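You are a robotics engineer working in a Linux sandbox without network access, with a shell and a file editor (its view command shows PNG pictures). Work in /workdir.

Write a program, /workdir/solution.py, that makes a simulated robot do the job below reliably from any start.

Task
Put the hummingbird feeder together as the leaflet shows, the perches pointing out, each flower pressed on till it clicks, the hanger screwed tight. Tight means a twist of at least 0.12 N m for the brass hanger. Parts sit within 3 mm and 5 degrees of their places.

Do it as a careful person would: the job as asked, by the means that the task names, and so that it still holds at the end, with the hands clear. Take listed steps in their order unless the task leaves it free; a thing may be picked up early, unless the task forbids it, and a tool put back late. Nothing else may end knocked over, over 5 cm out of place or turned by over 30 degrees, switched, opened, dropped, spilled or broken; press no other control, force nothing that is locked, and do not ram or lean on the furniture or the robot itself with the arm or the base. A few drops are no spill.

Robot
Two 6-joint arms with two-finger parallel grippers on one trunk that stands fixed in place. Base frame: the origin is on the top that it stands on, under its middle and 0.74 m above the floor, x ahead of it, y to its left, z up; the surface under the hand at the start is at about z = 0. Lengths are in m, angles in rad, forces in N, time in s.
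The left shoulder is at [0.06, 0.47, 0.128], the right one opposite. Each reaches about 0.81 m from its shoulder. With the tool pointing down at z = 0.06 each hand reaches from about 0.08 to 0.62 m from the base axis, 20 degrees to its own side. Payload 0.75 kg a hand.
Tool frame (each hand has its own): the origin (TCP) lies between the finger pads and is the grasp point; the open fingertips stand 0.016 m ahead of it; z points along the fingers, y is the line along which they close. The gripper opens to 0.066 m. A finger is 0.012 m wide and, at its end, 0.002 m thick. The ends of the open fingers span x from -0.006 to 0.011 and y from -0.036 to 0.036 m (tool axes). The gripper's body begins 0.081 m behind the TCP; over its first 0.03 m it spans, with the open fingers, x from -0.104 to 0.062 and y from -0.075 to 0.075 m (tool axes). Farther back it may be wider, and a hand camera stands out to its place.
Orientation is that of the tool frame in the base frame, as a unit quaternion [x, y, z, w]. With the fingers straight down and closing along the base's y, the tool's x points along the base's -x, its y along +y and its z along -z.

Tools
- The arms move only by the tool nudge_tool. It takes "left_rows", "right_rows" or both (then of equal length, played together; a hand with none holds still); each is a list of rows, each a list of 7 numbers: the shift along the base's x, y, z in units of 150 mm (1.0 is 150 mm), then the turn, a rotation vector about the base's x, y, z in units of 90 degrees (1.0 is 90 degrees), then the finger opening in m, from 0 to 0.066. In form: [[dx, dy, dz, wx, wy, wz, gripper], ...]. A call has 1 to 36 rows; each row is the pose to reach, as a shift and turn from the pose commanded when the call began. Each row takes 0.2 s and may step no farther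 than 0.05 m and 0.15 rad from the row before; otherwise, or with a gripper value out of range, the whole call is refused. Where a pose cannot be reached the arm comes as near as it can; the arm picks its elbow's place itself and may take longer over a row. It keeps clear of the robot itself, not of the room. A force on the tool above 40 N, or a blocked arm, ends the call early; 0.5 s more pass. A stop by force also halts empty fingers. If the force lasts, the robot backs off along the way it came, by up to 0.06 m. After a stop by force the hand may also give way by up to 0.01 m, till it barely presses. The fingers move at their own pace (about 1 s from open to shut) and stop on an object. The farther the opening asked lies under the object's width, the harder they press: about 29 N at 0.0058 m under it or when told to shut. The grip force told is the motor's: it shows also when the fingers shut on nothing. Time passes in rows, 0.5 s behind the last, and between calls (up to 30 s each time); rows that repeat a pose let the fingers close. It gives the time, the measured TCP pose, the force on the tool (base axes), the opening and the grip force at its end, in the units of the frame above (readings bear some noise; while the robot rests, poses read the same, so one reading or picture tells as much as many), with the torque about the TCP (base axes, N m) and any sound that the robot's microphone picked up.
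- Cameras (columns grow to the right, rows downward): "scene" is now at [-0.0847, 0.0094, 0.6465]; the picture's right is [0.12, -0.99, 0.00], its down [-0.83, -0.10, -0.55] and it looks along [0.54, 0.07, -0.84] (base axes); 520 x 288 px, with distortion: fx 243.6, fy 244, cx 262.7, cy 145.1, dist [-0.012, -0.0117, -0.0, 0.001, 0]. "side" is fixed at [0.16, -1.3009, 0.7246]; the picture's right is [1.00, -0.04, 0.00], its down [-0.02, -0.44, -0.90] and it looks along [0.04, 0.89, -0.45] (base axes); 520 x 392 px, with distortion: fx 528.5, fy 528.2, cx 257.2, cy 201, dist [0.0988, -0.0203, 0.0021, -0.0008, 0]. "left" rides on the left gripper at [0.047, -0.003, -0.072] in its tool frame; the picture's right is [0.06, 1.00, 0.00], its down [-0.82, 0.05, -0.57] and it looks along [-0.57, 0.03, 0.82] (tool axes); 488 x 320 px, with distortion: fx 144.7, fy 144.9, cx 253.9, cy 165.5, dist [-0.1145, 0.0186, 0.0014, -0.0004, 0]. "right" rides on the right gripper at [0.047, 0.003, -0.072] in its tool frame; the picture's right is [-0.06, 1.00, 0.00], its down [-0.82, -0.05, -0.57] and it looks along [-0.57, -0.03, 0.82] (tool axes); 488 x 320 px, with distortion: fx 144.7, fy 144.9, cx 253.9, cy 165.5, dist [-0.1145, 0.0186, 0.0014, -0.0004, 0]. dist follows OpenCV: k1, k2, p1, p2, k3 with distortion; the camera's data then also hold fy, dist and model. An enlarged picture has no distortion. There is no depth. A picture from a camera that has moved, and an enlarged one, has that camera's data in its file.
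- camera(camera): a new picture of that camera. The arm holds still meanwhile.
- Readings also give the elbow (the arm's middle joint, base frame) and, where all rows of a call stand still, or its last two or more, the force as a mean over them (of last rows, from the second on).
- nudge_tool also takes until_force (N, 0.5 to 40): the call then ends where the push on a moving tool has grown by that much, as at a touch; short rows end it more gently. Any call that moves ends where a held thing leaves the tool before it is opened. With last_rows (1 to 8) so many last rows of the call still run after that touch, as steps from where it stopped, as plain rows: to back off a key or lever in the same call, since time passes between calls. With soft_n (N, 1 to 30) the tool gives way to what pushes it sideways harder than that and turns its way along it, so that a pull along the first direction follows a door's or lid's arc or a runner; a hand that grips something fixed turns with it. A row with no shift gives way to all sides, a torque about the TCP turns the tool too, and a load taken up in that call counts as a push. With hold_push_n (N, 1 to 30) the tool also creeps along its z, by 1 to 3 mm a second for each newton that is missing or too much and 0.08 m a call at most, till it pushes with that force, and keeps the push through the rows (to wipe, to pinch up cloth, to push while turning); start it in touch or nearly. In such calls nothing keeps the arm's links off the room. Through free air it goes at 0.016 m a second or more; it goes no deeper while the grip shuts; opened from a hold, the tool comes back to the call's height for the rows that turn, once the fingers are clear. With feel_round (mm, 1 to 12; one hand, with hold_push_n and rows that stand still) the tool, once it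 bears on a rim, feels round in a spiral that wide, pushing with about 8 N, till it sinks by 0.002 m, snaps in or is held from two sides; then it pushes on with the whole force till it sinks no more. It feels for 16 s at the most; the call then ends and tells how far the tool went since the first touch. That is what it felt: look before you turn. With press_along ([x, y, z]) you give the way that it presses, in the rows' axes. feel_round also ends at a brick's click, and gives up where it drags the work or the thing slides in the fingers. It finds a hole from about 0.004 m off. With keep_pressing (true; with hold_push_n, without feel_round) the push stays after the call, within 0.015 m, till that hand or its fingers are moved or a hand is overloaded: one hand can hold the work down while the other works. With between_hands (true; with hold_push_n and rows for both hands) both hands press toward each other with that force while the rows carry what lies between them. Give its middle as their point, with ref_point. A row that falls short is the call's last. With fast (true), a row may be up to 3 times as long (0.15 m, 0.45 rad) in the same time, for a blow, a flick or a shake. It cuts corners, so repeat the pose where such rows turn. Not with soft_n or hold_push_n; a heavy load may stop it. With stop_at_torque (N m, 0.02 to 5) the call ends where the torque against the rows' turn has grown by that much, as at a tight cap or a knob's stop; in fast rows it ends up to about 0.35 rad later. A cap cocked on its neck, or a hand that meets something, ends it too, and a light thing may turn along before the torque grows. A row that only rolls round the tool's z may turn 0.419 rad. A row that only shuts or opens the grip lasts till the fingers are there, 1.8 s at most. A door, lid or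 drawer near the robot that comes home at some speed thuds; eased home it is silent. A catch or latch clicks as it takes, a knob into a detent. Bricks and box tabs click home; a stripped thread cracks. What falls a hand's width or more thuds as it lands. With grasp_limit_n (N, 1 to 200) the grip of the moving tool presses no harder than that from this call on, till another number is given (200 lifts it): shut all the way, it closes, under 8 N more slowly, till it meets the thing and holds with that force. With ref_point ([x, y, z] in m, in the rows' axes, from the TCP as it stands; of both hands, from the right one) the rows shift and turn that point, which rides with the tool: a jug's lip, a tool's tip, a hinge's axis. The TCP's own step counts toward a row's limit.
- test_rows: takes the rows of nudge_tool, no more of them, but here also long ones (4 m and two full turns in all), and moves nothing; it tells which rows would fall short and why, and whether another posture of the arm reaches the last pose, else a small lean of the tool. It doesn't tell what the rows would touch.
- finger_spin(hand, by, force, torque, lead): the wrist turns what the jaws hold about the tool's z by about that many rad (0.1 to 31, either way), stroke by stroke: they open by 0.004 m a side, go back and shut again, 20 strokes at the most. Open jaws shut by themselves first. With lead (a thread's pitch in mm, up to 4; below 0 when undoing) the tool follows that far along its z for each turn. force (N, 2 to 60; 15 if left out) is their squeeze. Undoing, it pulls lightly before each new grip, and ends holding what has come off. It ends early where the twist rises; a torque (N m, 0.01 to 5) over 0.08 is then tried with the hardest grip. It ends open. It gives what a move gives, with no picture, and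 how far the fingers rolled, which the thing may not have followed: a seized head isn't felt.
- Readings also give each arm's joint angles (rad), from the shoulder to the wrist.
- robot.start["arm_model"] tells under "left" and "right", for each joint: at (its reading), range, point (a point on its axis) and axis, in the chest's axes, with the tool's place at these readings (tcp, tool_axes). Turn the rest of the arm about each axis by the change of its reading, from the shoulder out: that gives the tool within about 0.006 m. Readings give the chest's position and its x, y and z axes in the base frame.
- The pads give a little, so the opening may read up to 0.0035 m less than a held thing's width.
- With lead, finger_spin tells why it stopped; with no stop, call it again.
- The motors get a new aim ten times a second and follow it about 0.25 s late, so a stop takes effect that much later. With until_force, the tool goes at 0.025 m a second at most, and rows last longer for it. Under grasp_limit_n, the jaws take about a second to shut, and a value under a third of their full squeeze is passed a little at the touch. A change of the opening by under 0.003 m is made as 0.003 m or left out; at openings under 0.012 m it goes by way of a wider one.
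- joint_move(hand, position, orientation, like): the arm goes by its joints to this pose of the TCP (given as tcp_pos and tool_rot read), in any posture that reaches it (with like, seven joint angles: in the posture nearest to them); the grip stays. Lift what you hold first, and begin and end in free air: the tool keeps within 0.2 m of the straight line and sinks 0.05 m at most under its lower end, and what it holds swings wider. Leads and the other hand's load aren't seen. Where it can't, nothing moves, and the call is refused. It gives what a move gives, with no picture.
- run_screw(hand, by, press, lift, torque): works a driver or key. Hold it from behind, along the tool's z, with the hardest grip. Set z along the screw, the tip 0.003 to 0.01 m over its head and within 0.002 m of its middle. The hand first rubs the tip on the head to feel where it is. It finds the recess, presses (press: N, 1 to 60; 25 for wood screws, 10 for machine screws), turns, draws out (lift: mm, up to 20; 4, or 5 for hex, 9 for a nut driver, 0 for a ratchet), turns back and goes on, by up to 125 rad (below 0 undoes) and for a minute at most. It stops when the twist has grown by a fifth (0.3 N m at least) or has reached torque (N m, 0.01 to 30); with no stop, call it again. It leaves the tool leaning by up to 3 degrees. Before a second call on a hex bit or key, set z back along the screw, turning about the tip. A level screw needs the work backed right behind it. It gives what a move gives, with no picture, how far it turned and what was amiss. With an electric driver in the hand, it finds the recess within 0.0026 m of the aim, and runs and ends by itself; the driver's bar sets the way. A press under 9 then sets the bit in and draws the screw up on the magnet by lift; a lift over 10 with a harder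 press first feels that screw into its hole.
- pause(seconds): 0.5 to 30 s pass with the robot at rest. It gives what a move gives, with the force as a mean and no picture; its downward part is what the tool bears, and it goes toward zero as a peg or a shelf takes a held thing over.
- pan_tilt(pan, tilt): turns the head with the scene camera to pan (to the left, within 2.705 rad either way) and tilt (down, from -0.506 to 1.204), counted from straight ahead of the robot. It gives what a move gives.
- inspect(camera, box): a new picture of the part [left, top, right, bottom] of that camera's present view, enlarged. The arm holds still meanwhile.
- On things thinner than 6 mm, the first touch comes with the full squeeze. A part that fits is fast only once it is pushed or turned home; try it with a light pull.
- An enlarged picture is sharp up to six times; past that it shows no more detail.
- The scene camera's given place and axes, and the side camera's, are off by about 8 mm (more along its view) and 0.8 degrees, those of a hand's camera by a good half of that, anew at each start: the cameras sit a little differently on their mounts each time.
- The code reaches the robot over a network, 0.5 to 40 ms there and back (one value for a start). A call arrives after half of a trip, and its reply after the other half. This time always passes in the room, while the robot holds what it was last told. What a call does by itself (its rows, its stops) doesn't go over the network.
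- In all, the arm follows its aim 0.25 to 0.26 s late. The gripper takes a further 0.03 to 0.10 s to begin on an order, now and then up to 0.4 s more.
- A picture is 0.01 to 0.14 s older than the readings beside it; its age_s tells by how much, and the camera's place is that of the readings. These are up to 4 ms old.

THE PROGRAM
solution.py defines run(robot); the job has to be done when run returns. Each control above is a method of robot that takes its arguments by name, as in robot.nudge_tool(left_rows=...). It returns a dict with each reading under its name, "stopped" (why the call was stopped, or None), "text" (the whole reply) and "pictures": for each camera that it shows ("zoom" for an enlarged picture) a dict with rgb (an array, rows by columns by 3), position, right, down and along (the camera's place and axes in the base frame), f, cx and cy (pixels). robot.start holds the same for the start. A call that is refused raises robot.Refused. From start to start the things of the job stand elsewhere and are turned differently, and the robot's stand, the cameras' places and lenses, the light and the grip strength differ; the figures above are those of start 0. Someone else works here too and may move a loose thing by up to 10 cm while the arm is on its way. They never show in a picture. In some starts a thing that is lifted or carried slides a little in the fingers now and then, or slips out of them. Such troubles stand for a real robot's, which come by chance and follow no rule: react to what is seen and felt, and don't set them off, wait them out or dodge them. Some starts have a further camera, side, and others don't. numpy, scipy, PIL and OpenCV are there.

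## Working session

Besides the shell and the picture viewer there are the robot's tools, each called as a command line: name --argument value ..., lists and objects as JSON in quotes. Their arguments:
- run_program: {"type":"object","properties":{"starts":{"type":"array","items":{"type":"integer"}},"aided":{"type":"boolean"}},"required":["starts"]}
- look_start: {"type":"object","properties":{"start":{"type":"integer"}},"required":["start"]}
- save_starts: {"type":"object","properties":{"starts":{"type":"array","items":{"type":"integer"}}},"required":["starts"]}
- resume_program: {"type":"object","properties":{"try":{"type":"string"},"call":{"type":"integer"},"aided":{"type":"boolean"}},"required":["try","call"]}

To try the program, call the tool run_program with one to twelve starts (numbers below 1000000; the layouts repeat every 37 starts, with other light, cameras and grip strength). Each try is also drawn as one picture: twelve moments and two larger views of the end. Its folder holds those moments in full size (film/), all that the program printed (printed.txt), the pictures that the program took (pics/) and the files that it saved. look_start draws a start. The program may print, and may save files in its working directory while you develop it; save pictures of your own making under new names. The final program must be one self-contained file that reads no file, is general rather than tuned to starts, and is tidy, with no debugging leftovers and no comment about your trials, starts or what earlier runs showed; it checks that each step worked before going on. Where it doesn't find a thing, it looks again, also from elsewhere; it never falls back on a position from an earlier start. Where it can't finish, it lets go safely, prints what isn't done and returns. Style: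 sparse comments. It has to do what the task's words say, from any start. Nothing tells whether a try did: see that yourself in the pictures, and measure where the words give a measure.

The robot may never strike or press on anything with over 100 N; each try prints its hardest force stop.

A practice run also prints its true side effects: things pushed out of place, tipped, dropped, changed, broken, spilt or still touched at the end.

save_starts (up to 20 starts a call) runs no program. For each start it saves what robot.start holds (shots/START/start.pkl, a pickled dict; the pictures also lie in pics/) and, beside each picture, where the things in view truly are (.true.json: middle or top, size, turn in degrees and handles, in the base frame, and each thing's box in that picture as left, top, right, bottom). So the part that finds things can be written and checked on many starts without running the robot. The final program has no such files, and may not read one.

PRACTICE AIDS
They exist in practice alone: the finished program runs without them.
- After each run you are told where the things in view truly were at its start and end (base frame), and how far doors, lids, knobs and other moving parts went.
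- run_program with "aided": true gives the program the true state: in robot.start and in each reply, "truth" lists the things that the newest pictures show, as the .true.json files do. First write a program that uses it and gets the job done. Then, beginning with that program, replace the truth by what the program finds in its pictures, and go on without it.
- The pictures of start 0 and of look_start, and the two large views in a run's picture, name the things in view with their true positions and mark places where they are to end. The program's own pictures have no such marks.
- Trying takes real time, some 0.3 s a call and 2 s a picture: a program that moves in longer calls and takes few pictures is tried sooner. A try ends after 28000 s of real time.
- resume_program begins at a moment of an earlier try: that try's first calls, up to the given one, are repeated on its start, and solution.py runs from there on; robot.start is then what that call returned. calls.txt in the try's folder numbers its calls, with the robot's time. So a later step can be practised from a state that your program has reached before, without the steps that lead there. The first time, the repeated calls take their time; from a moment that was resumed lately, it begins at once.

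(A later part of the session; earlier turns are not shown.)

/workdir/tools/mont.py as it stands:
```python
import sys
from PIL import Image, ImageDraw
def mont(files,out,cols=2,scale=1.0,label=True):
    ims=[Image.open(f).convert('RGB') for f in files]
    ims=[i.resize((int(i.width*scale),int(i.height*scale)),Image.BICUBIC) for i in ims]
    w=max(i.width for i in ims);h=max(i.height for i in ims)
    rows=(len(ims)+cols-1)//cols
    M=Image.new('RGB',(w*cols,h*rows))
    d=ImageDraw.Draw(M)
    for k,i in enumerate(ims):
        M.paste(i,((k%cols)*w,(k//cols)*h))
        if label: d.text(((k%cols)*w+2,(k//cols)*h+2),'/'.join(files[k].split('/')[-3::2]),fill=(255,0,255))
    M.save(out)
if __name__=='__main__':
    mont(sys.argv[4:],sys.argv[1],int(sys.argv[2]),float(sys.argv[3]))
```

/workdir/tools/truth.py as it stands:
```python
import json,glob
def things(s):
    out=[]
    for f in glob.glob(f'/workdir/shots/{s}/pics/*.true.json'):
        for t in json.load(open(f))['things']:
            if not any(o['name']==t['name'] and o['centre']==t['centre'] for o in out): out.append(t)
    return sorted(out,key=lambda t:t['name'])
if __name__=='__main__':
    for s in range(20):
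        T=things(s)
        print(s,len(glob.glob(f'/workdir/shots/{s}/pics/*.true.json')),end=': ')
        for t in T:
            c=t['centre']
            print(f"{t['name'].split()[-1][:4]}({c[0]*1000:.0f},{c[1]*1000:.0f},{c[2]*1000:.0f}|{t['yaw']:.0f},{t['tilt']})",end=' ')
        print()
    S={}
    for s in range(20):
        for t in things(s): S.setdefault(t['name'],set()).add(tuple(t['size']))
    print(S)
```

```bash
cd /workdir; cat > scratch/an1.py <<'EOF'
import pickle,numpy as np
from scipy.spatial.transform import Rotation as Rot
import matplotlib
EOF
python3 scratch/an1.py; pip list 2>/dev/null | head -40; which gcc g++ cc; python3 - <<'EOF'
import pickle,numpy as np
from scipy.spatial.transform import Rotation as Rot
np.set_printoptions(precision=1,suppress=True,linewidth=200)
S,L=pickle.load(open('/workdir/runs/004_start0/log.pkl','rb'))
for k,e in enumerate(L):
    if 'cmd' in e and (k<70 or k>98):
        r=e['r'];h=e['h']
        dp=(np.array(r[h+'_tcp_pos'])-e['cmd'][0])*1000
        dw=np.degrees((Rot.from_quat(r[h+'_tool_rot'])*Rot.from_quat(e['cmd'][1]).inv()).as_rotvec())
        print(e['tag'],e['cmd'][0]*1000,np.array(r[h+'_tcp_pos'])*1000,dw,np.round(np.array(r[h+'_joint angles'])*1000).astype(int)[[0,1,3,4,5,6]],r[h+'_contact_force'])
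EOF
P=runs/004_start0/pics; ls $P | grep png | tr '\n' ' '
```

```text
 [ 300. -400.  300.] [ 301.3 -398.5  302.5] [ 0.2  0.1 -0.2] [ 284 -326 1658    3 1812  290] [3.6, 1.4, 2.5]
 [201.  66. 150.] [200.3  68.6 148.3] [ 0.5  0.1 -0.1] [1236  251 1506   -2 1393 1234] [2.9, -7.8, 0.2]
step0 [202.  66. 150.] [200.2  69.1 147.8] [ 0.6  0.1 -0.1] [1236  251 1510   -2 1391 1234] [1.6, -7.1, 0.4]
step0 [203.  66. 150.] [200.2  69.2 147.8] [ 0.6  0.  -0.1] [1236  250 1510   -2 1391 1234] [0.7, -2.2, -0.4]
step0 [204.  66. 150.] [200.3  69.2 147.9] [ 0.5  0.  -0.1] [1236  250 1510   -2 1391 1234] [0.1, -1.7, -1.9]
step0 [205.  66. 150.] [200.1  69.5 148.3] [ 0.7  0.1 -0.1] [1236  250 1508   -2 1396 1232] [-1.2, 3.3, -2.4]
step0 [206.  66. 150.] [200.2  69.4 148.5] [ 0.7  0.1 -0.1] [1236  250 1508   -2 1396 1232] [-1.5, 2.5, -3.3]
step0 [207.  66. 150.] [202.1  70.  148.6] [ 0.6  0.1 -0.1] [1230  250 1506   -2 1396 1229] [-2.0, 2.3, -1.7]
step0 [208.  66. 150.] [203.1  69.8 149.5] [ 0.5  0.  -0.1] [1229  250 1504   -2 1396 1225] [-1.5, 3.3, -2.7]
step0 [209.  66. 150.] [204.7  69.7 150.3] [ 0.5  0.  -0.1] [1225  250 1503   -2 1398 1223] [-1.6, 3.9, -2.5]
step0 [208.  66. 150.] [205.   69.7 150.4] [ 0.3  0.  -0.1] [1225  250 1501   -2 1398 1223] [-0.3, 0.3, -1.0]
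step0 [207.  66. 150.] [205.   69.6 150.5] [ 0.3  0.  -0.1] [1225  250 1501   -2 1398 1223] [0.0, 1.0, -0.8]
step0 [206.  66. 150.] [205.   69.6 150.6] [0.3 0.  0. ] [1225  250 1501   -2 1398 1223] [0.0, 2.7, -1.5]
step0 [205.  66. 150.] [205.   69.5 150.7] [0.5 0.  0.1] [1225  250 1501   -2 1398 1225] [-0.6, 2.9, -0.7]
step0 [204.  66. 150.] [205.   69.4 150.8] [0.5 0.  0.1] [1225  250 1501   -2 1398 1225] [0.6, -0.8, -0.1]
step0 [203.  66. 150.] [204.4  69.5 150.9] [0.5 0.  0.2] [1225  250 1501   -2 1398 1227] [-0.6, 1.4, -1.2]
step0 [202.  66. 150.] [203.4  68.8 151.1] [0.3 0.  0.1] [1229  250 1499   -2 1398 1230] [0.2, 1.3, -1.1]
step0 [201.  66. 150.] [202.4  68.5 151. ] [0.3 0.  0.1] [1230  250 1499   -2 1398 1234] [1.2, -1.6, 0.1]
step0 [200.  66. 150.] [202.2  68.6 151.1] [0.3 0.  0.1] [1232  250 1499   -2 1398 1234] [1.0, 0.2, -1.2]
step0 [199.  66. 150.] [200.1  68.  151.3] [0.3 0.  0.1] [1237  250 1499   -2 1400 1239] [1.8, -2.6, -0.1]
step0 [198.  66. 150.] [200.   68.  151.3] [0.3 0.  0.1] [1237  250 1499   -2 1398 1239] [1.4, -3.8, 0.3]
step0 [197.  66. 150.] [199.1  67.8 151.2] [ 0.3 -0.1  0.1] [1239  250 1499   -2 1398 1241] [2.0, -3.0, 0.7]
step0 [196.  66. 150.] [198.7  67.8 150. ] [ 0.3 -0.1  0.1] [1241  250 1504   -2 1395 1243] [1.9, -5.1, 1.4]
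step0 [195.  66. 150.] [197.8  67.3 150. ] [ 0.5 -0.1  0.2] [1243  248 1504   -2 1395 1244] [3.0, -6.5, 0.0]
step0 [194.  66. 150.] [196.4  67.2 150. ] [ 0.5 -0.1  0.2] [1246  248 1504   -2 1395 1248] [3.2, -6.6, 1.2]
step0 [193.  66. 150.] [194.6  67.9 149.3] [0.6 0.  0.2] [1250  248 1510   -2 1395 1251] [2.9, -7.2, 0.8]
step0 [194.  66. 150.] [194.5  68.  149.3] [0.6 0.  0.2] [1250  248 1510   -2 1395 1251] [1.8, -4.9, 0.4]
step0 [195.  66. 150.] [194.5  68.1 149.4] [0.6 0.  0.2] [1250  246 1510   -2 1395 1251] [1.0, -4.6, -0.3]
step0 [196.  66. 150.] [194.5  68.1 149.5] [0.6 0.  0.2] [1250  246 1510   -2 1395 1251] [2.3, -3.7, -1.1]
step0 [197.  66. 150.] [194.5  68.2 149.6] [0.6 0.  0.1] [1250  246 1510   -2 1395 1251] [0.2, -2.4, -1.9]
step0 [198.  66. 150.] [194.5  68.2 149.7] [0.6 0.  0.1] [1250  246 1510   -2 1395 1251] [-0.1, -1.8, -0.6]
step0 [199.  66. 150.] [194.8  68.2 149.7] [ 0.6  0.  -0.1] [1248  246 1510   -2 1395 1246] [-0.7, -0.4, -1.0]
step0 [200.  66. 150.] [195.6  68.4 149.7] [ 0.6  0.  -0.1] [1246  246 1510   -2 1395 1244] [-0.3, -0.9, -1.3]
step0 [201.  66. 150.] [195.7  68.4 149.8] [ 0.6  0.  -0.1] [1246  246 1510   -2 1395 1244] [-0.7, -1.4, -1.4]
step1 [201.  67. 150.] [196.2  68.7 149.9] [ 0.6  0.  -0.1] [1244  246 1510   -2 1396 1243] [0.8, -3.6, -0.6]
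step1 [201.  68. 150.] [197.4  68.8 149.9] [ 0.6  0.  -0.1] [1243  246 1510   -2 1395 1239] [1.1, -7.9, 1.5]
step1 [201.  69. 150.] [197.5  68.9 149.9] [ 0.6  0.  -0.1] [1243  244 1510   -2 1395 1239] [1.9, -6.3, 1.0]
step1 [201.  70. 150.] [197.5  69.3 150.1] [ 0.6  0.  -0.1] [1241  244 1511   -2 1395 1239] [2.2, -8.3, 1.0]
step1 [201.  71. 150.] [197.5  70.3 149.4] [ 0.6  0.  -0.1] [1241  243 1515   -2 1393 1239] [2.1, -8.6, 0.7]
step1 [201.  72. 150.] [197.4  71.6 149.5] [ 0.6  0.  -0.1] [1241  237 1522   -2 1391 1237] [2.2, -8.1, 1.3]
step1 [201.  73. 150.] [198.3  72.6 150. ] [ 0.6  0.  -0.1] [1237  236 1524   -2 1391 1236] [1.8, -7.7, 0.8]
step1 [201.  74. 150.] [198.2  73.3 149.7] [ 0.6  0.  -0.1] [1237  232 1529   -2 1389 1234] [1.8, -8.0, 1.2]
step1 [201.  73. 150.] [198.2  73.4 149.7] [ 0.6  0.  -0.1] [1237  232 1529   -2 1389 1234] [0.5, -3.7, -1.5]
step1 [201.  72. 150.] [198.2  73.5 149.8] [ 0.6  0.  -0.1] [1237  232 1529   -2 1389 1234] [-0.8, -1.7, -1.7]
step1 [201.  71. 150.] [198.2  73.7 150. ] [ 0.6  0.  -0.1] [1236  232 1529   -2 1391 1234] [-2.0, 2.3, -2.6]
step1 [201.  70. 150.] [198.4  73.9 150. ] [ 0.6  0.  -0.1] [1236  232 1527   -2 1393 1234] [-0.2, 3.2, -1.6]
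step1 [201.  69. 150.] [198.8  72.8 151.9] [ 0.3 -0.1 -0.1] [1236  232 1522   -2 1395 1234] [-1.6, 3.9, -2.6]
step1 [201.  68. 150.] [199.   71.8 153.4] [ 0.2 -0.1 -0.1] [1236  232 1517   -2 1396 1234] [-1.6, 5.7, -2.8]
step1 [201.  67. 150.] [199.   71.7 153.5] [ 0.2 -0.1 -0.1] [1236  232 1517   -2 1396 1234] [-1.8, 5.4, -1.6]
step1 [201.  66. 150.] [199.5  71.4 154.6] [ 0.1 -0.3 -0.1] [1236  232 1511   -3 1396 1234] [-1.5, 6.0, -2.4]
step1 [201.  65. 150.] [200.1  69.6 154.8] [ 0.  -0.3 -0.1] [1236  236 1506   -3 1396 1234] [-3.1, 6.0, -1.8]
step1 [201.  64. 150.] [200.2  69.6 154.1] [ 0.1 -0.3 -0.1] [1236  239 1506   -3 1396 1234] [-2.2, 5.6, -0.2]
step1 [201.  63. 150.] [200.7  68.2 153.9] [ 0.  -0.3 -0.1] [1236  243 1501   -3 1396 1234] [-1.8, 6.9, -1.7]
step1 [201.  62. 150.] [200.7  68.  153.7] [ 0.  -0.3 -0.1] [1236  243 1499   -5 1396 1236] [-1.6, 6.9, -2.1]
step1 [201.  61. 150.] [201.1  66.3 153.5] [ 0.  -0.3  0. ] [1237  248 1492   -5 1398 1236] [-2.0, 5.5, -2.1]
step1 [201.  60. 150.] [201.1  64.9 153.5] [-0.1 -0.3  0. ] [1237  253 1487   -5 1400 1239] [-1.8, 6.5, -2.0]
step1 [201.  59. 150.] [201.5  63.7 153.3] [-0.1 -0.3  0. ] [1237  258 1480   -5 1401 1239] [-2.5, 6.8, -1.3]
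step1 [201.  58. 150.] [201.3  63.  154.5] [-0.1 -0.3  0. ] [1239  258 1475   -5 1405 1239] [-1.1, 7.3, -2.4]
step1 [201.  59. 150.] [201.3  62.9 154.5] [-0.1 -0.3  0. ] [1239  258 1475   -5 1405 1239] [-0.3, 2.0, 0.3]
step1 [201.  60. 150.] [201.3  62.9 154.5] [-0.1 -0.3  0. ] [1239  258 1475   -5 1405 1239] [0.4, -0.4, 1.7]
step1 [201.  61. 150.] [201.3  62.7 154.4] [-0.1 -0.5  0. ] [1239  258 1475   -5 1403 1239] [2.3, -4.0, 1.3]
step1 [201.  62. 150.] [200.9  63.3 153.6] [ 0.  -0.3  0. ] [1239  258 1478   -5 1403 1239] [1.8, -5.3, 1.7]
step1 [201.  63. 150.] [200.7  64.1 152.4] [ 0.1 -0.3  0. ] [1239  258 1482   -5 1401 1239] [2.2, -5.3, 1.1]
step1 [201.  64. 150.] [200.2  65.5 149.6] [ 0.5 -0.2  0. ] [1239  258 1492   -5 1396 1239] [1.9, -7.4, 0.3]
step1 [201.  65. 150.] [200.1  66.  148.7] [ 0.5 -0.2  0. ] [1239  258 1496   -5 1396 1239] [2.6, -8.1, 1.0]
step1 [201.  66. 150.] [199.9  66.8 149.8] [ 0.5 -0.2  0. ] [1239  253 1497   -5 1396 1239] [2.1, -7.0, 0.0]
step2 [201.  66. 151.] [199.8  67.2 149.8] [ 0.5 -0.2  0. ] [1239  253 1499   -5 1398 1239] [2.2, -5.7, -0.6]
step2 [201.  66. 152.] [199.5  67.8 149.9] [ 0.7 -0.1  0. ] [1239  253 1499   -5 1401 1239] [1.2, -2.9, -1.7]
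step2 [201.  66. 153.] [199.4  68.2 150.4] [ 0.7 -0.1  0. ] [1239  251 1499   -5 1403 1239] [1.2, -4.0, -1.1]
 [201.  66. 150.] [199.3  69.8 148. ] [ 0.6 -0.1  0. ] [1239  248 1513   -5 1391 1239] [0.3, -0.4, -2.6]
 [201.  66. 150.] [199.1  69.5 148.5] [ 0.6 -0.2  0. ] [1239  246 1513   -5 1391 1239] [0.3, 0.0, -1.2]
 [201.  66. 150.] [199.1  69.4 148.9] [ 0.5 -0.2  0. ] [1239  246 1511   -5 1391 1239] [-0.7, -0.3, -1.2]
 [201.  66. 150.] [199.5  69.3 149.4] [ 0.5 -0.2  0. ] [1239  246 1511   -5 1391 1239] [0.1, -2.4, -1.4]
 [201.  66. 160.] [199.1  70.2 155.2] [ 1.  -0.1 -0.3] [1239  244 1492   -5 1421 1300] [-0.1, -0.5, -2.2]
view [116.2  60.1  70. ] [118.   62.6  81.2] [-0.9 -0.7  0.1] [1435  258 1731  -10 1136 1510] [0.8, -1.8, 2.2]
 [116.2  60.1 160. ] [118.4  65.  155. ] [ 0.9 -0.5  0.4] [1433  199 1560  -12 1400 1511] [0.2, -0.4, -3.4]
 [201.  66. 160.] [196.7  69.3 164.5] [ 2.2 -0.7 -0.8] [1253  250 1454  -23 1468 2882] [-2.6, 5.2, -1.1]
view [206.9 -18.8  70. ] [208.2 -11.9  73.1] [ 2.5 -0.8 -0. ] [1283  604 1196  -26 1379 2929] [-1.4, 8.2, -0.9]
 [206.9 -18.8 160. ] [208.  -14.2 148.9] [ 3.7 -0.4  0.4] [1285  599  953  -26 1649 2929] [-0.1, 0.7, -4.1]
 [201.  66. 160.] [206.7 -10.5 153.5] [  3.1   1.9 -82.4] [1285  571  984  -24 1635 3056] [4.2, -11.1, 1.7]
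view [285.8  71.9  70. ] [288.4  -2.5  71.5] [  2.3   1.5 -82.4] [1129  686 1058  -24 1433 2906] [-4.8, 8.2, -1.1]
 [285.8  71.9 160. ] [289.5  -3.8 161.2] [  2.2   1.3 -82.2] [1129  684  761  -24 1731 2901] [-5.6, 10.3, -3.8]
 [201.  66. 160.] [209.4  -9.3 154.2] [  0.2   0.7 -81.6] [1267  536 1038    5 1578  890] [2.5, -5.2, -0.8]
 [201.  66. 160.] [206.   -7.5 163.6] [  0.7   2.9 -81.6] [ 1267   555   977    16  1655 -1658] [-2.2, 9.4, -3.2]
view [195.1 150.8  70. ] [196.8  74.2  70.3] [  1.1   3.6 -82.1] [ 1232   339  1648    14  1211 -1710] [1.6, -6.4, -1.3]
 [195.1 150.8 160. ] [196.   78.2 155.9] [  1.4   4.  -82.2] [ 1230   251  1482    12  1475 -1710] [-0.7, 0.2, -3.6]
000_left.png 000_right.png 000_scene.png 000_side.png 003_left.png 114_left.png 116_left.png 118_left.png 121_left.png 122_zoom.png 123_zoom.png 126_left.png 127_zoom.png 128_zoom.png 133_left.png 134_zoom.png 135_zoom.png 140_left.png 141_zoom.png 142_zoom.png 149_left.png 150_zoom.png 151_zoom.png Traceback (most recent call last):
  File "/workdir/scratch/an1.py", line 3, in <module>
    import matplotlib
ModuleNotFoundError: No module named 'matplotlib'
which: no gcc in (/usr/local/sbin:/usr/local/bin:/usr/sbin:/usr/bin:/sbin:/bin)
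which: no g++ in (/usr/local/sbin:/usr/local/bin:/usr/sbin:/usr/bin:/sbin:/bin)
which: no cc in (/usr/local/sbin:/usr/local/bin:/usr/sbin:/usr/bin:/sbin:/bin)
```

```bash
cd /workdir; P=runs/004_start0/pics; python3 tools/mont.py scratch/a.png 3 1.35 $P/{114_left,116_left,118_left,121_left,122_zoom,123_zoom,126_left,127_zoom,128_zoom,133_left,134_zoom,135_zoom}.png
```

```text
(no output)
```

View /workdir/scratch/a.png

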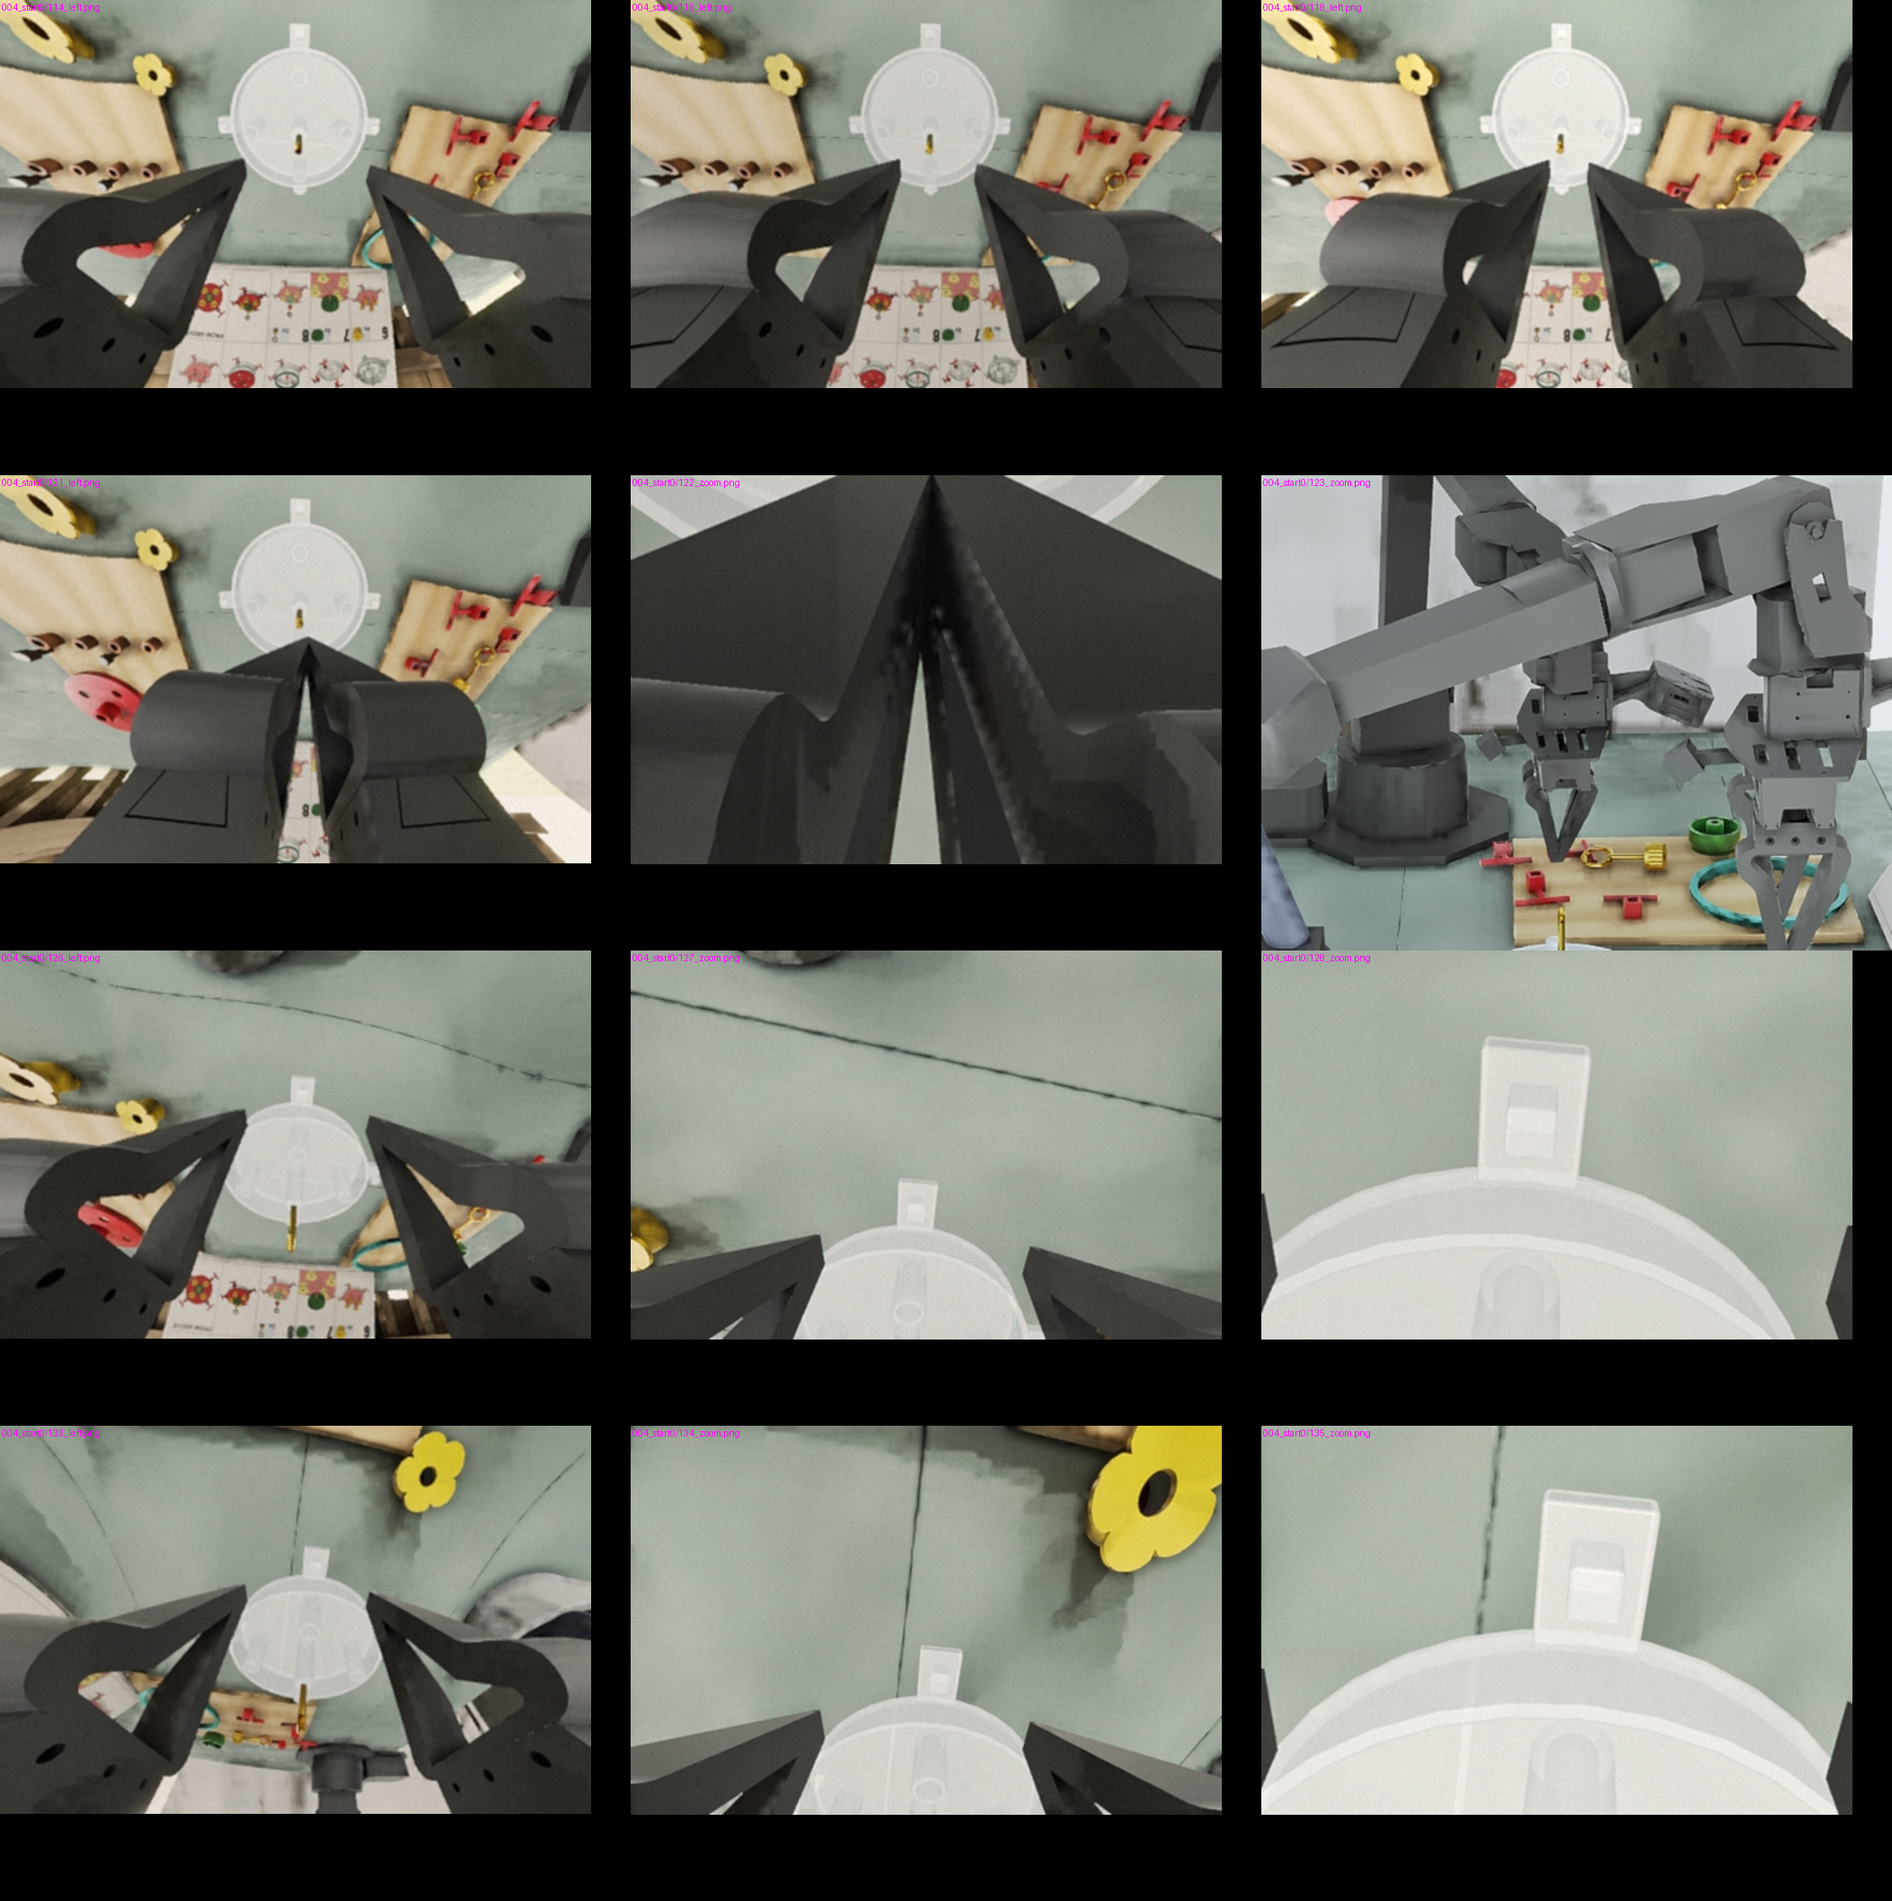

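```bash
cd /workdir; mkdir -p src
cat > src/a_geo.py <<'EOF'
import cv2
import numpy as np
from scipy.spatial import ConvexHull
from scipy.spatial.transform import Rotation

X, Y, Z = np.eye(3)
DEG = np.pi / 180


def norm(v):
    return np.linalg.norm(v, axis=-1)


def unit(v):
    v = np.asarray(v, float)
    return v / np.maximum(norm(v), 1e-12)[..., None]


def rot(w):
    return cv2.Rodrigues(np.asarray(w, float))[0]


def rotvec(R):
    return Rotation.from_matrix(R[:3, :3]).as_rotvec()


def pose(p=(0, 0, 0), R=None):
    T = np.eye(4)
    T[:3, 3] = p
    if R is not None:
        T[:3, :3] = R
    return T


def turn(w):
    return pose(R=rot(w))


def inv(T):
    return pose(-T[:3, :3].T @ T[:3, 3], T[:3, :3].T)


def apply(T, P):
    return np.asarray(P, float) @ T[:3, :3].T + T[:3, 3]


def angle(a, b):
    return np.arctan2(norm(np.cross(a, b)), np.dot(a, b))


def align(a, b):
    """The least rotation that takes direction a to b."""
    return rot(unit(np.cross(a, b)) * angle(a, b))


def heading(a):
    return np.array([np.cos(a), np.sin(a), 0.0])


def wrap(a, period=2 * np.pi):
    return (a + period / 2) % period - period / 2


def frame(z, x):
    z = unit(z)
    y = unit(np.cross(z, x))
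    return np.column_stack([np.cross(y, z), y, z])


def along(a, b, step):
    n = max(1, int(norm(b - a) / step))
    return a + (np.arange(n)[:, None] + 0.5) / n * (b - a), np.tile(unit(b - a), (n, 1))


class Tube:
    """A cylinder about the z of its frame, hollow if inner is given."""

    def __init__(self, outer, z0, z1, inner=0.0, at=(0, 0, 0), R=None, solid=True, drawn="tbs"):
        self.outer, self.inner, self.z0, self.z1 = outer, inner, z0, z1
        self.T, self.solid, self.drawn = pose(at, R), solid, drawn
        self.back = inv(self.T)

    def hit(self, eye, dirs, grow=0.0):
        o, d = apply(self.back, eye), dirs @ self.T[:3, :3]
        a = np.maximum(d[:, 0] ** 2 + d[:, 1] ** 2, 1e-12)
        mid = -(d[:, :2] @ o[:2]) / a
        near = o[0] ** 2 + o[1] ** 2 - a * mid ** 2

        def span(r):
            half = np.sqrt(np.maximum(r * r - near, 0) / a)
            return mid - half, mid + half

        dz = np.where(np.abs(d[:, 2]) < 1e-9, 1e-9, d[:, 2])
        s0, s1 = (self.z0 - grow - o[2]) / dz, (self.z1 + grow - o[2]) / dz
        t0, t1 = span(self.outer + grow)
        t0, t1 = np.maximum(t0, np.minimum(s0, s1)), np.minimum(t1, np.maximum(s0, s1))
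        if self.inner:
            h0, h1 = span(self.inner - grow)
            t0 = np.where((t0 >= h0) & (t0 < h1), h1, t0)
        return np.where((t0 < t1) & (t1 > 0), t0, np.inf)

    def distance(self, P):
        Q = apply(self.back, P)
        r = np.hypot(Q[:, 0], Q[:, 1])
        a = np.maximum(r - self.outer, self.inner - r) if self.inner else r - self.outer
        b = np.maximum(Q[:, 2] - self.z1, self.z0 - Q[:, 2])
        return np.hypot(np.maximum(a, 0), np.maximum(b, 0)) + np.minimum(np.maximum(a, b), 0)

    def edges(self, eye, step):
        o, out = apply(self.back, eye), []
        circles = dict(t=(self.outer, self.z1), b=(self.outer, self.z0),
                       T=(self.inner, self.z1), B=(self.inner, self.z0))
        for key, (r, z) in circles.items():
            if key in self.drawn:
                n = max(8, int(2 * np.pi * r / step))
                c, s = np.cos(np.arange(n) * 2 * np.pi / n), np.sin(np.arange(n) * 2 * np.pi / n)
                out.append((np.column_stack([r * c, r * s, np.full(n, z)]), np.column_stack([-s, c, 0 * c])))
        far = np.hypot(o[0], o[1])
        if "s" in self.drawn and far > self.outer:
            for side in (-1, 1):
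                p = self.outer * heading(np.arctan2(o[1], o[0]) + side * np.arccos(self.outer / far))
                out.append(along(p + Z * self.z0, p + Z * self.z1, step))
        return [(apply(self.T, P), D @ self.T[:3, :3].T) for P, D in out]


class Block:
    """The convex hull of some corners."""

    def __init__(self, corners, solid=True, lines=None):
        self.corners, self.solid = np.array(corners, float), solid
        hull = ConvexHull(self.corners)
        self.planes = hull.equations[np.unique(hull.equations.round(5), axis=0, return_index=True)[1]]
        on = np.abs(self.corners @ self.planes[:, :3].T + self.planes[:, 3]) < 1e-3
        self.lines = lines if lines is not None else [
            (i, j) for i in range(len(on)) for j in range(i) if (on[i] & on[j]).sum() > 1]

    def hit(self, eye, dirs, grow=0.0):
        slope = dirs @ self.planes[:, :3].T
        slope = np.where(np.abs(slope) < 1e-9, 1e-9, slope)
        t = (np.reshape(grow, (-1, 1)) - (self.planes[:, :3] @ eye + self.planes[:, 3])) / slope
        t0, t1 = np.where(slope < 0, t, -np.inf).max(1), np.where(slope > 0, t, np.inf).min(1)
        return np.where((t0 < t1) & (t1 > 0), t0, np.inf)

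    def distance(self, P):
        return (P @ self.planes[:, :3].T + self.planes[:, 3]).max(1)

    def edges(self, eye, step):
        return [along(self.corners[i], self.corners[j], step) for i, j in self.lines]


def box(xs, ys, zs, T=np.eye(4), **options):
    return Block(apply(T, [(x, y, z) for x in xs for y in ys for z in zs]), **options)


def first_hit(shapes, eye, dirs, grow=0.0):
    t = np.full(len(dirs), np.inf)
    for shape in shapes:
        if shape.solid:
            t = np.minimum(t, shape.hit(eye, dirs, grow))
    return t


def visible_edges(shapes, eye, step, gap):
    """Edge points, their directions and on which side the background lies (0: on neither)."""
    found = [(P, D, np.full(len(P), k)) for k, shape in enumerate(shapes) for P, D in shape.edges(eye, step)]
    P, D, owner = (np.concatenate(v) for v in zip(*found))
    far, dirs = norm(P - eye), unit(P - eye)
    solid = np.array([shape.solid for shape in shapes])[owner]
    seen = norm(np.cross(dirs, D)) > 0.12
    for k, shape in enumerate(shapes):
        if shape.solid:
            seen &= shape.hit(eye, dirs, np.where((owner == k) | ~solid, -0.03, 0.03)) > far
    P, D = P[seen], D[seen]
    side = unit(np.cross(D, P - eye)) * gap
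    free = np.isinf(first_hit(shapes, eye, unit(np.vstack([P + side, P - side]) - eye))).reshape(2, -1)
    return P, D, free[0].astype(int) - free[1], np.flatnonzero(seen)
EOF
python3 - <<'EOF'
import pickle,numpy as np
S,L=pickle.load(open('/workdir/runs/004_start0/log.pkl','rb'))
for e in L:
    if e.get('pic'):
        for k,p in e['r']['pictures'].items(): print(e['box'],k,p['f'],p['cx'],p['cy'],p['rgb'].shape,p['rgb'].dtype, list(e['r'].keys())[:5], e['r']['text'])
EOF
```

```text
None left 144.7 253.9 165.5 (320, 488, 3) uint8 ['stopped', 'text', 'taken', 'pictures'] taken
None left 144.7 253.9 165.5 (320, 488, 3) uint8 ['stopped', 'text', 'taken', 'pictures'] taken
None left 144.7 253.9 165.5 (320, 488, 3) uint8 ['stopped', 'text', 'taken', 'pictures'] taken
None left 144.7 253.9 165.5 (320, 488, 3) uint8 ['stopped', 'text', 'taken', 'pictures'] taken
None left 144.7 253.9 165.5 (320, 488, 3) uint8 ['stopped', 'text', 'taken', 'pictures'] taken
[213, 138, 295, 192] zoom 849.5 243.3 163.5 (321, 488, 3) uint8 ['stopped', 'text', '5.87 times; it has an f, cx and cy of its own', 'pictures'] 5.87 times; it has an f, cx and cy of its own
[170, 60, 340, 190] zoom 1599.6 266.3 424.7 (392, 520, 3) uint8 ['stopped', 'text', '3.03 times; it has an f, cx and cy of its own', 'pictures'] 3.03 times; it has an f, cx and cy of its own
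None left 144.7 253.9 165.5 (320, 488, 3) uint8 ['stopped', 'text', 'taken', 'pictures'] taken
[132, 20, 376, 180] zoom 239.1 243.1 293.4 (321, 488, 3) uint8 ['stopped', 'text', '1.65 times; it has an f, cx and cy of its own', 'pictures'] 1.65 times; it has an f, cx and cy of its own
[204, 90, 304, 156] zoom 665.8 243.3 364.8 (321, 488, 3) uint8 ['stopped', 'text', '4.60 times; it has an f, cx and cy of its own', 'pictures'] 4.60 times; it has an f, cx and cy of its own
None left 144.7 253.9 165.5 (320, 488, 3) uint8 ['stopped', 'text', 'taken', 'pictures'] taken
[132, 20, 376, 180] zoom 239.1 243.1 293.4 (321, 488, 3) uint8 ['stopped', 'text', '1.65 times; it has an f, cx and cy of its own', 'pictures'] 1.65 times; it has an f, cx and cy of its own
[204, 90, 304, 156] zoom 665.8 243.3 364.8 (321, 488, 3) uint8 ['stopped', 'text', '4.60 times; it has an f, cx and cy of its own', 'pictures'] 4.60 times; it has an f, cx and cy of its own
None left 144.7 253.9 165.5 (320, 488, 3) uint8 ['stopped', 'text', 'taken', 'pictures'] taken
[132, 20, 376, 180] zoom 239.1 243.1 293.4 (321, 488, 3) uint8 ['stopped', 'text', '1.65 times; it has an f, cx and cy of its own', 'pictures'] 1.65 times; it has an f, cx and cy of its own
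[204, 90, 304, 156] zoom 665.8 243.3 364.8 (321, 488, 3) uint8 ['stopped', 'text', '4.60 times; it has an f, cx and cy of its own', 'pictures'] 4.60 times; it has an f, cx and cy of its own
None left 144.7 253.9 165.5 (320, 488, 3) uint8 ['stopped', 'text', 'taken', 'pictures'] taken
[132, 20, 376, 180] zoom 239.1 243.1 293.4 (321, 488, 3) uint8 ['stopped', 'text', '1.65 times; it has an f, cx and cy of its own', 'pictures'] 1.65 times; it has an f, cx and cy of its own
[204, 90, 304, 156] zoom 665.8 243.3 364.8 (321, 488, 3) uint8 ['stopped', 'text', '4.60 times; it has an f, cx and cy of its own', 'pictures'] 4.60 times; it has an f, cx and cy of its own
```

```bash
cd /workdir; cat > src/b_chain.py <<'EOF'
JOINTS = [0, 1, 3, 4, 5, 6]


def read_pose(reply, hand):
    return pose(np.array(reply[hand + "_tcp_pos"]) * 1000,
                Rotation.from_quat(reply[hand + "_tool_rot"]).as_matrix())


def twist(A, B):
    """Shift and turn, in base axes, from pose A to pose B."""
    return np.r_[B[:3, 3] - A[:3, 3], rotvec(B[:3, :3] @ A[:3, :3].T)]


class Chain:
    """Kinematics of one arm."""

    def __init__(self, start, hand):
        model = start["arm_model"][hand]
        chest = pose(np.array(start["chest position"]) * 1000, np.array(start["chest axes"]).T)
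        self.home = np.array(model["at"])[JOINTS]
        self.low, self.high = np.array(model["range"])[JOINTS].T
        self.points = apply(chest, np.array(model["point"])[JOINTS] * 1000)
        self.axes = unit(np.array(model["axis"])[JOINTS] @ chest[:3, :3].T)
        tool = np.array(model["tool_axes"])
        self.tool = chest @ pose(np.array(model["tcp"]) * 1000, frame(tool[2], tool[0]))

    def links(self, q):
        T, points, axes = np.eye(4), [], []
        for point, axis, by in zip(self.points, self.axes, q - self.home):
            points.append(apply(T, point))
            axes.append(T[:3, :3] @ axis)
            R = rot(axis * by)
            T = T @ pose(point - R @ point, R)
        return T @ self.tool, np.array(points), np.array(axes)

    def forward(self, q):
        return self.links(q)[0]

    def jacobian(self, q):
        T, points, axes = self.links(q)
        return T, np.vstack([np.cross(axes, T[:3, 3] - points).T, axes.T])

    def refine(self, goal, q):
        for _ in range(40):
            T, J = self.jacobian(q)
            e = twist(T, goal)
            if norm(e[:3]) < 0.005 and norm(e[3:]) < 2e-5:
                return q
            W = np.array([1, 1, 1, 200, 200, 200])
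            J = J * W[:, None]
            dq = np.linalg.solve(J.T @ J + 4 * np.eye(6), J.T @ (e * W))
            q = q + dq * min(1, 0.4 / np.abs(dq).max())
        return None

    def inverse(self, goal, margin=0.08):
        """The elbow-up joint angles for a tool pose, or None if it is out of reach."""
        wrist = apply(goal, apply(inv(self.tool), self.points[4])) - self.points[0]
        was = self.points[4] - self.points[0]
        swing = wrap(np.arctan2(wrist[1], wrist[0]) - np.arctan2(was[1], was[0])) * self.axes[0, 2]
        q = np.array([self.home[0] + swing, 0.2, 1.5, 0, 1.4, 0])
        T, _, axes = self.links(q)
        q[5] = rotvec(goal @ inv(T)) @ axes[5]
        q = self.refine(goal, q)
        if q is None:
            return None
        q[5] = wrap(q[5])
        return q if (q > self.low + margin).all() and (q < self.high - margin).all() else None
EOF
cat > tools/build.py <<'EOF'
import sys,glob,re
def source(files):
    return '\n\n'.join(open(f).read() for f in files)
if __name__=='__main__':
    open('/workdir/solution.py','w').write(source(sys.argv[1:]))
EOF
cat > tools/lib.py <<'EOF'
import glob,pickle,sys
for _f in sorted(glob.glob('/workdir/src/[a-y]_*.py')):
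    exec(compile(open(_f).read(),_f,'exec'))
np.set_printoptions(precision=2,suppress=True,linewidth=200)
EOF
cat > scratch/t1.py <<'EOF'
exec(open('/workdir/tools/lib.py').read())
S,L=pickle.load(open('/workdir/runs/004_start0/log.pkl','rb'))
C=Chain(S,'left')
for e in L[98:]:
    if 'cmd' in e and e['h']=='left':
        r=e['r'];q=np.array(r['left_joint angles'])[JOINTS]
        T=read_pose(r,'left')
        t=twist(C.forward(q),T)
        q2=C.inverse(T,-0.01)
        print(t[:3],t[3:]/DEG,None if q2 is None else (q2-q)*1000)
for s in range(4):
    S=pickle.load(open(f'/workdir/shots/{s}/start.pkl','rb'))
    for h in ('left','right'):
        C=Chain(S,h); T,p,a=C.links(np.zeros(6))
        print(s,h,p.ravel(),T[:3,3],a.ravel())
        P=S['pictures'][h]
        Tc=pose(P['position']*1000,np.column_stack([P['right'],P['down'],P['along']]))
        print((inv(read_pose(S,h))@Tc)[:3].ravel(),P['f'],P['cx'],P['cy'],P['dist'])
EOF
python3 scratch/t1.py
```

```text
[ 0.26  0.26 -0.23] [0.03 0.   0.  ] [-0.7  -0.03  0.82 -0.16 -0.25 -0.59]
[0.36 0.16 0.07] [-0.08  0.    0.  ] [-1.15 -1.05  1.26  0.5  -1.56 -1.16]
[ 0.17 -0.18 -0.27] [ 0.03 -0.08  0.  ] [ 0.41  0.92 -0.39 -1.41 -0.52  0.74]
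[ 0.    0.2  -0.46] [ 0.02 -0.04  0.  ] [ 0.18 -0.27  1.96 -0.75 -1.58  0.39]
[0.4  0.1  0.04] [ 0.02 -0.04  0.  ] [-0.63  0.16 -0.36 -0.75  0.31 -0.43]
[ 0.41 -0.18 -0.64] [ 0.11 -0.06  0.17] [-0.05  2.33 -1.16 -1.56  0.25  3.18]
[ 0.55  0.08 -0.31] [-0.02 -0.03  0.02] [-1.12  0.13  0.96 -0.54 -1.56 -0.55]
[-0.04 -0.37  0.35] [-0.15  0.04 -0.04] [-0.29 -0.62 -0.35  1.06 -1.45 -1.13]
[ 0.27 -0.14 -0.16] [ 0.1   0.03 -0.07] [-0.47  2.05 -2.37 -0.08  2.12 -1.65]
[ 0.37  0.02 -0.46] [ 0.03 -0.01 -0.07] [-0.57  1.04 -0.21 -0.4  -0.41 -1.77]
[0.41 0.22 0.24] [0.01 0.11 0.07] [-1.61  0.34 -1.38  1.79  1.82 -0.42]
[ 0.58  0.32 -0.16] [ 0.14 -0.04 -0.04] [-0.69  1.27 -1.53 -1.5   2.39 -1.5 ]
[-0.04 -0.31  0.19] [ 0.03 -0.04 -0.04] [ 0.65  1.06 -2.53 -0.87  1.56 -0.02]
[0.26 0.12 0.1 ] [-0.09 -0.04 -0.01] [-0.55 -1.9   3.04  0.01 -2.81 -0.59]
[ 0.11  0.27 -0.78] [ 0.07 -0.05 -0.01] [ 0.07 -0.18  2.91 -1.13 -1.81 -0.12]
[-0.28  0.08 -0.26] [ 0.04 -0.07 -0.  ] [ 1.03 -0.45  1.64 -1.35 -0.83  0.92]
[ 0.07  0.39 -0.3 ] [ 0.14 -0.03  0.04] [ 0.13  0.67  0.12 -1.33  1.33  1.38]
[-0.38  0.21 -0.33] [ 0.03 -0.01  0.03] [ 0.78 -0.64  2.06 -0.16 -1.05  1.29]
0 left [ 59.9  470.    80.1   59.9  470.   128.1  119.43 470.   428.17 119.39 469.98 628.11 119.43 469.98 728.13 119.39 470.02 832.86] [119.37 470.1  927.89] [ 0.  0. -1. -0.  1.  0. -0.  1. -0.  0. -0. -1. -0.  1. -0. -0.  0. -1.]
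[  0.06  -0.82  -0.57  47.3    1.     0.05   0.03  -2.72   0.    -0.58   0.82 -72.61] 144.7 253.9 165.5 [-0.11  0.02  0.   -0.    0.  ]
0 right [  59.9  -470.     80.1    59.9  -470.    128.1   119.51 -469.98  428.11  119.52 -469.98  628.03  119.54 -470.05  728.07  119.51 -470.    832.79] [ 119.49 -470.04  927.81] [ 0.  0.  1. -0.  1.  0. -0.  1. -0.  0. -0.  1. -0.  1. -0.  0.  0.  1.]
[ -0.06  -0.82  -0.57  48.14   1.    -0.05  -0.04   3.07   0.    -0.58   0.82 -71.97] 144.7 253.9 165.5 [-0.11  0.02  0.   -0.    0.  ]
1 left [ 60.   470.    80.1   60.   470.   128.1  119.6  470.02 428.11 119.6  470.02 628.13 119.59 470.05 728.09 119.61 470.05 832.82] [119.56 470.06 927.85] [ 0.  0. -1.  0.  1.  0.  0.  1.  0. -0.  0. -1.  0.  1. -0.  0. -0. -1.]
[  0.06  -0.82  -0.57  47.51   1.     0.05   0.03  -2.63   0.    -0.58   0.82 -72.51] 144.7 253.9 165.5 [-0.11  0.02  0.   -0.    0.  ]
1 right [  60.   -470.     80.1    60.   -470.    128.1   119.53 -470.03  428.11  119.52 -469.98  628.14  119.41 -470.03  728.1   119.34 -470.    832.92] [ 119.24 -470.07  927.84] [ 0.  0.  1. -0.  1.  0. -0.  1.  0. -0. -0.  1. -0.  1.  0. -0.  0.  1.]
[ -0.06  -0.82  -0.58  47.24   1.    -0.05  -0.03   2.32  -0.    -0.58   0.82 -71.58] 144.7 253.9 165.5 [-0.11  0.02  0.   -0.    0.  ]
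2 left [ 60.1  469.9   80.    60.1  469.9  128.   119.64 469.87 428.03 119.67 469.97 628.03 119.68 469.94 728.04 119.74 469.93 832.78] [119.66 469.93 927.8 ] [ 0.  0. -1.  0.  1.  0.  0.  1. -0. -0. -0. -1.  0.  1. -0. -0. -0. -1.]
[  0.06  -0.82  -0.57  46.84   1.     0.05   0.03  -3.15   0.    -0.57   0.82 -73.02] 144.7 253.9 165.5 [-0.11  0.02  0.   -0.    0.  ]
2 right [  60.1  -470.1    80.     60.1  -470.1   128.    119.62 -470.08  428.01  119.64 -470.15  628.04  119.6  -470.15  728.03  119.57 -470.09  832.76] [ 119.53 -470.19  927.78] [ 0.  0.  1. -0.  1.  0. -0.  1.  0.  0.  0.  1. -0.  1.  0.  0. -0.  1.]
[ -0.06  -0.82  -0.57  47.48   1.    -0.05  -0.03   4.07  -0.    -0.57   0.82 -72.22] 144.7 253.9 165.5 [-0.11  0.02  0.   -0.    0.  ]
3 left [ 60.01 470.02  80.1   60.01 470.02 128.1  119.57 470.01 428.09 119.47 470.09 628.07 119.53 470.03 728.04 119.5  470.01 832.76] [119.36 470.   927.77] [ 0.  0. -1. -0.  1.  0. -0.  1.  0.  0.  0. -1. -0.  1.  0.  0.  0. -1.]
[  0.06  -0.82  -0.58  47.55   1.     0.05   0.03  -2.65   0.    -0.58   0.82 -72.07] 144.7 253.9 165.5 [-0.11  0.02  0.   -0.    0.  ]
3 right [  60.39 -469.98   80.1    60.39 -469.98  128.1   119.88 -469.94  428.1   119.86 -469.94  628.11  119.85 -469.94  728.12  119.85 -469.97  832.84] [ 119.71 -469.95  927.85] [ 0.  0.  1. -0.  1.  0. -0.  1. -0. -0. -0.  1. -0.  1.  0. -0.  0.  1.]
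[ -0.06  -0.82  -0.57  48.1    1.    -0.05  -0.03   2.46   0.    -0.58   0.82 -71.86] 144.7 253.9 165.5 [-0.11  0.02  0.   -0.    0.  ]
```

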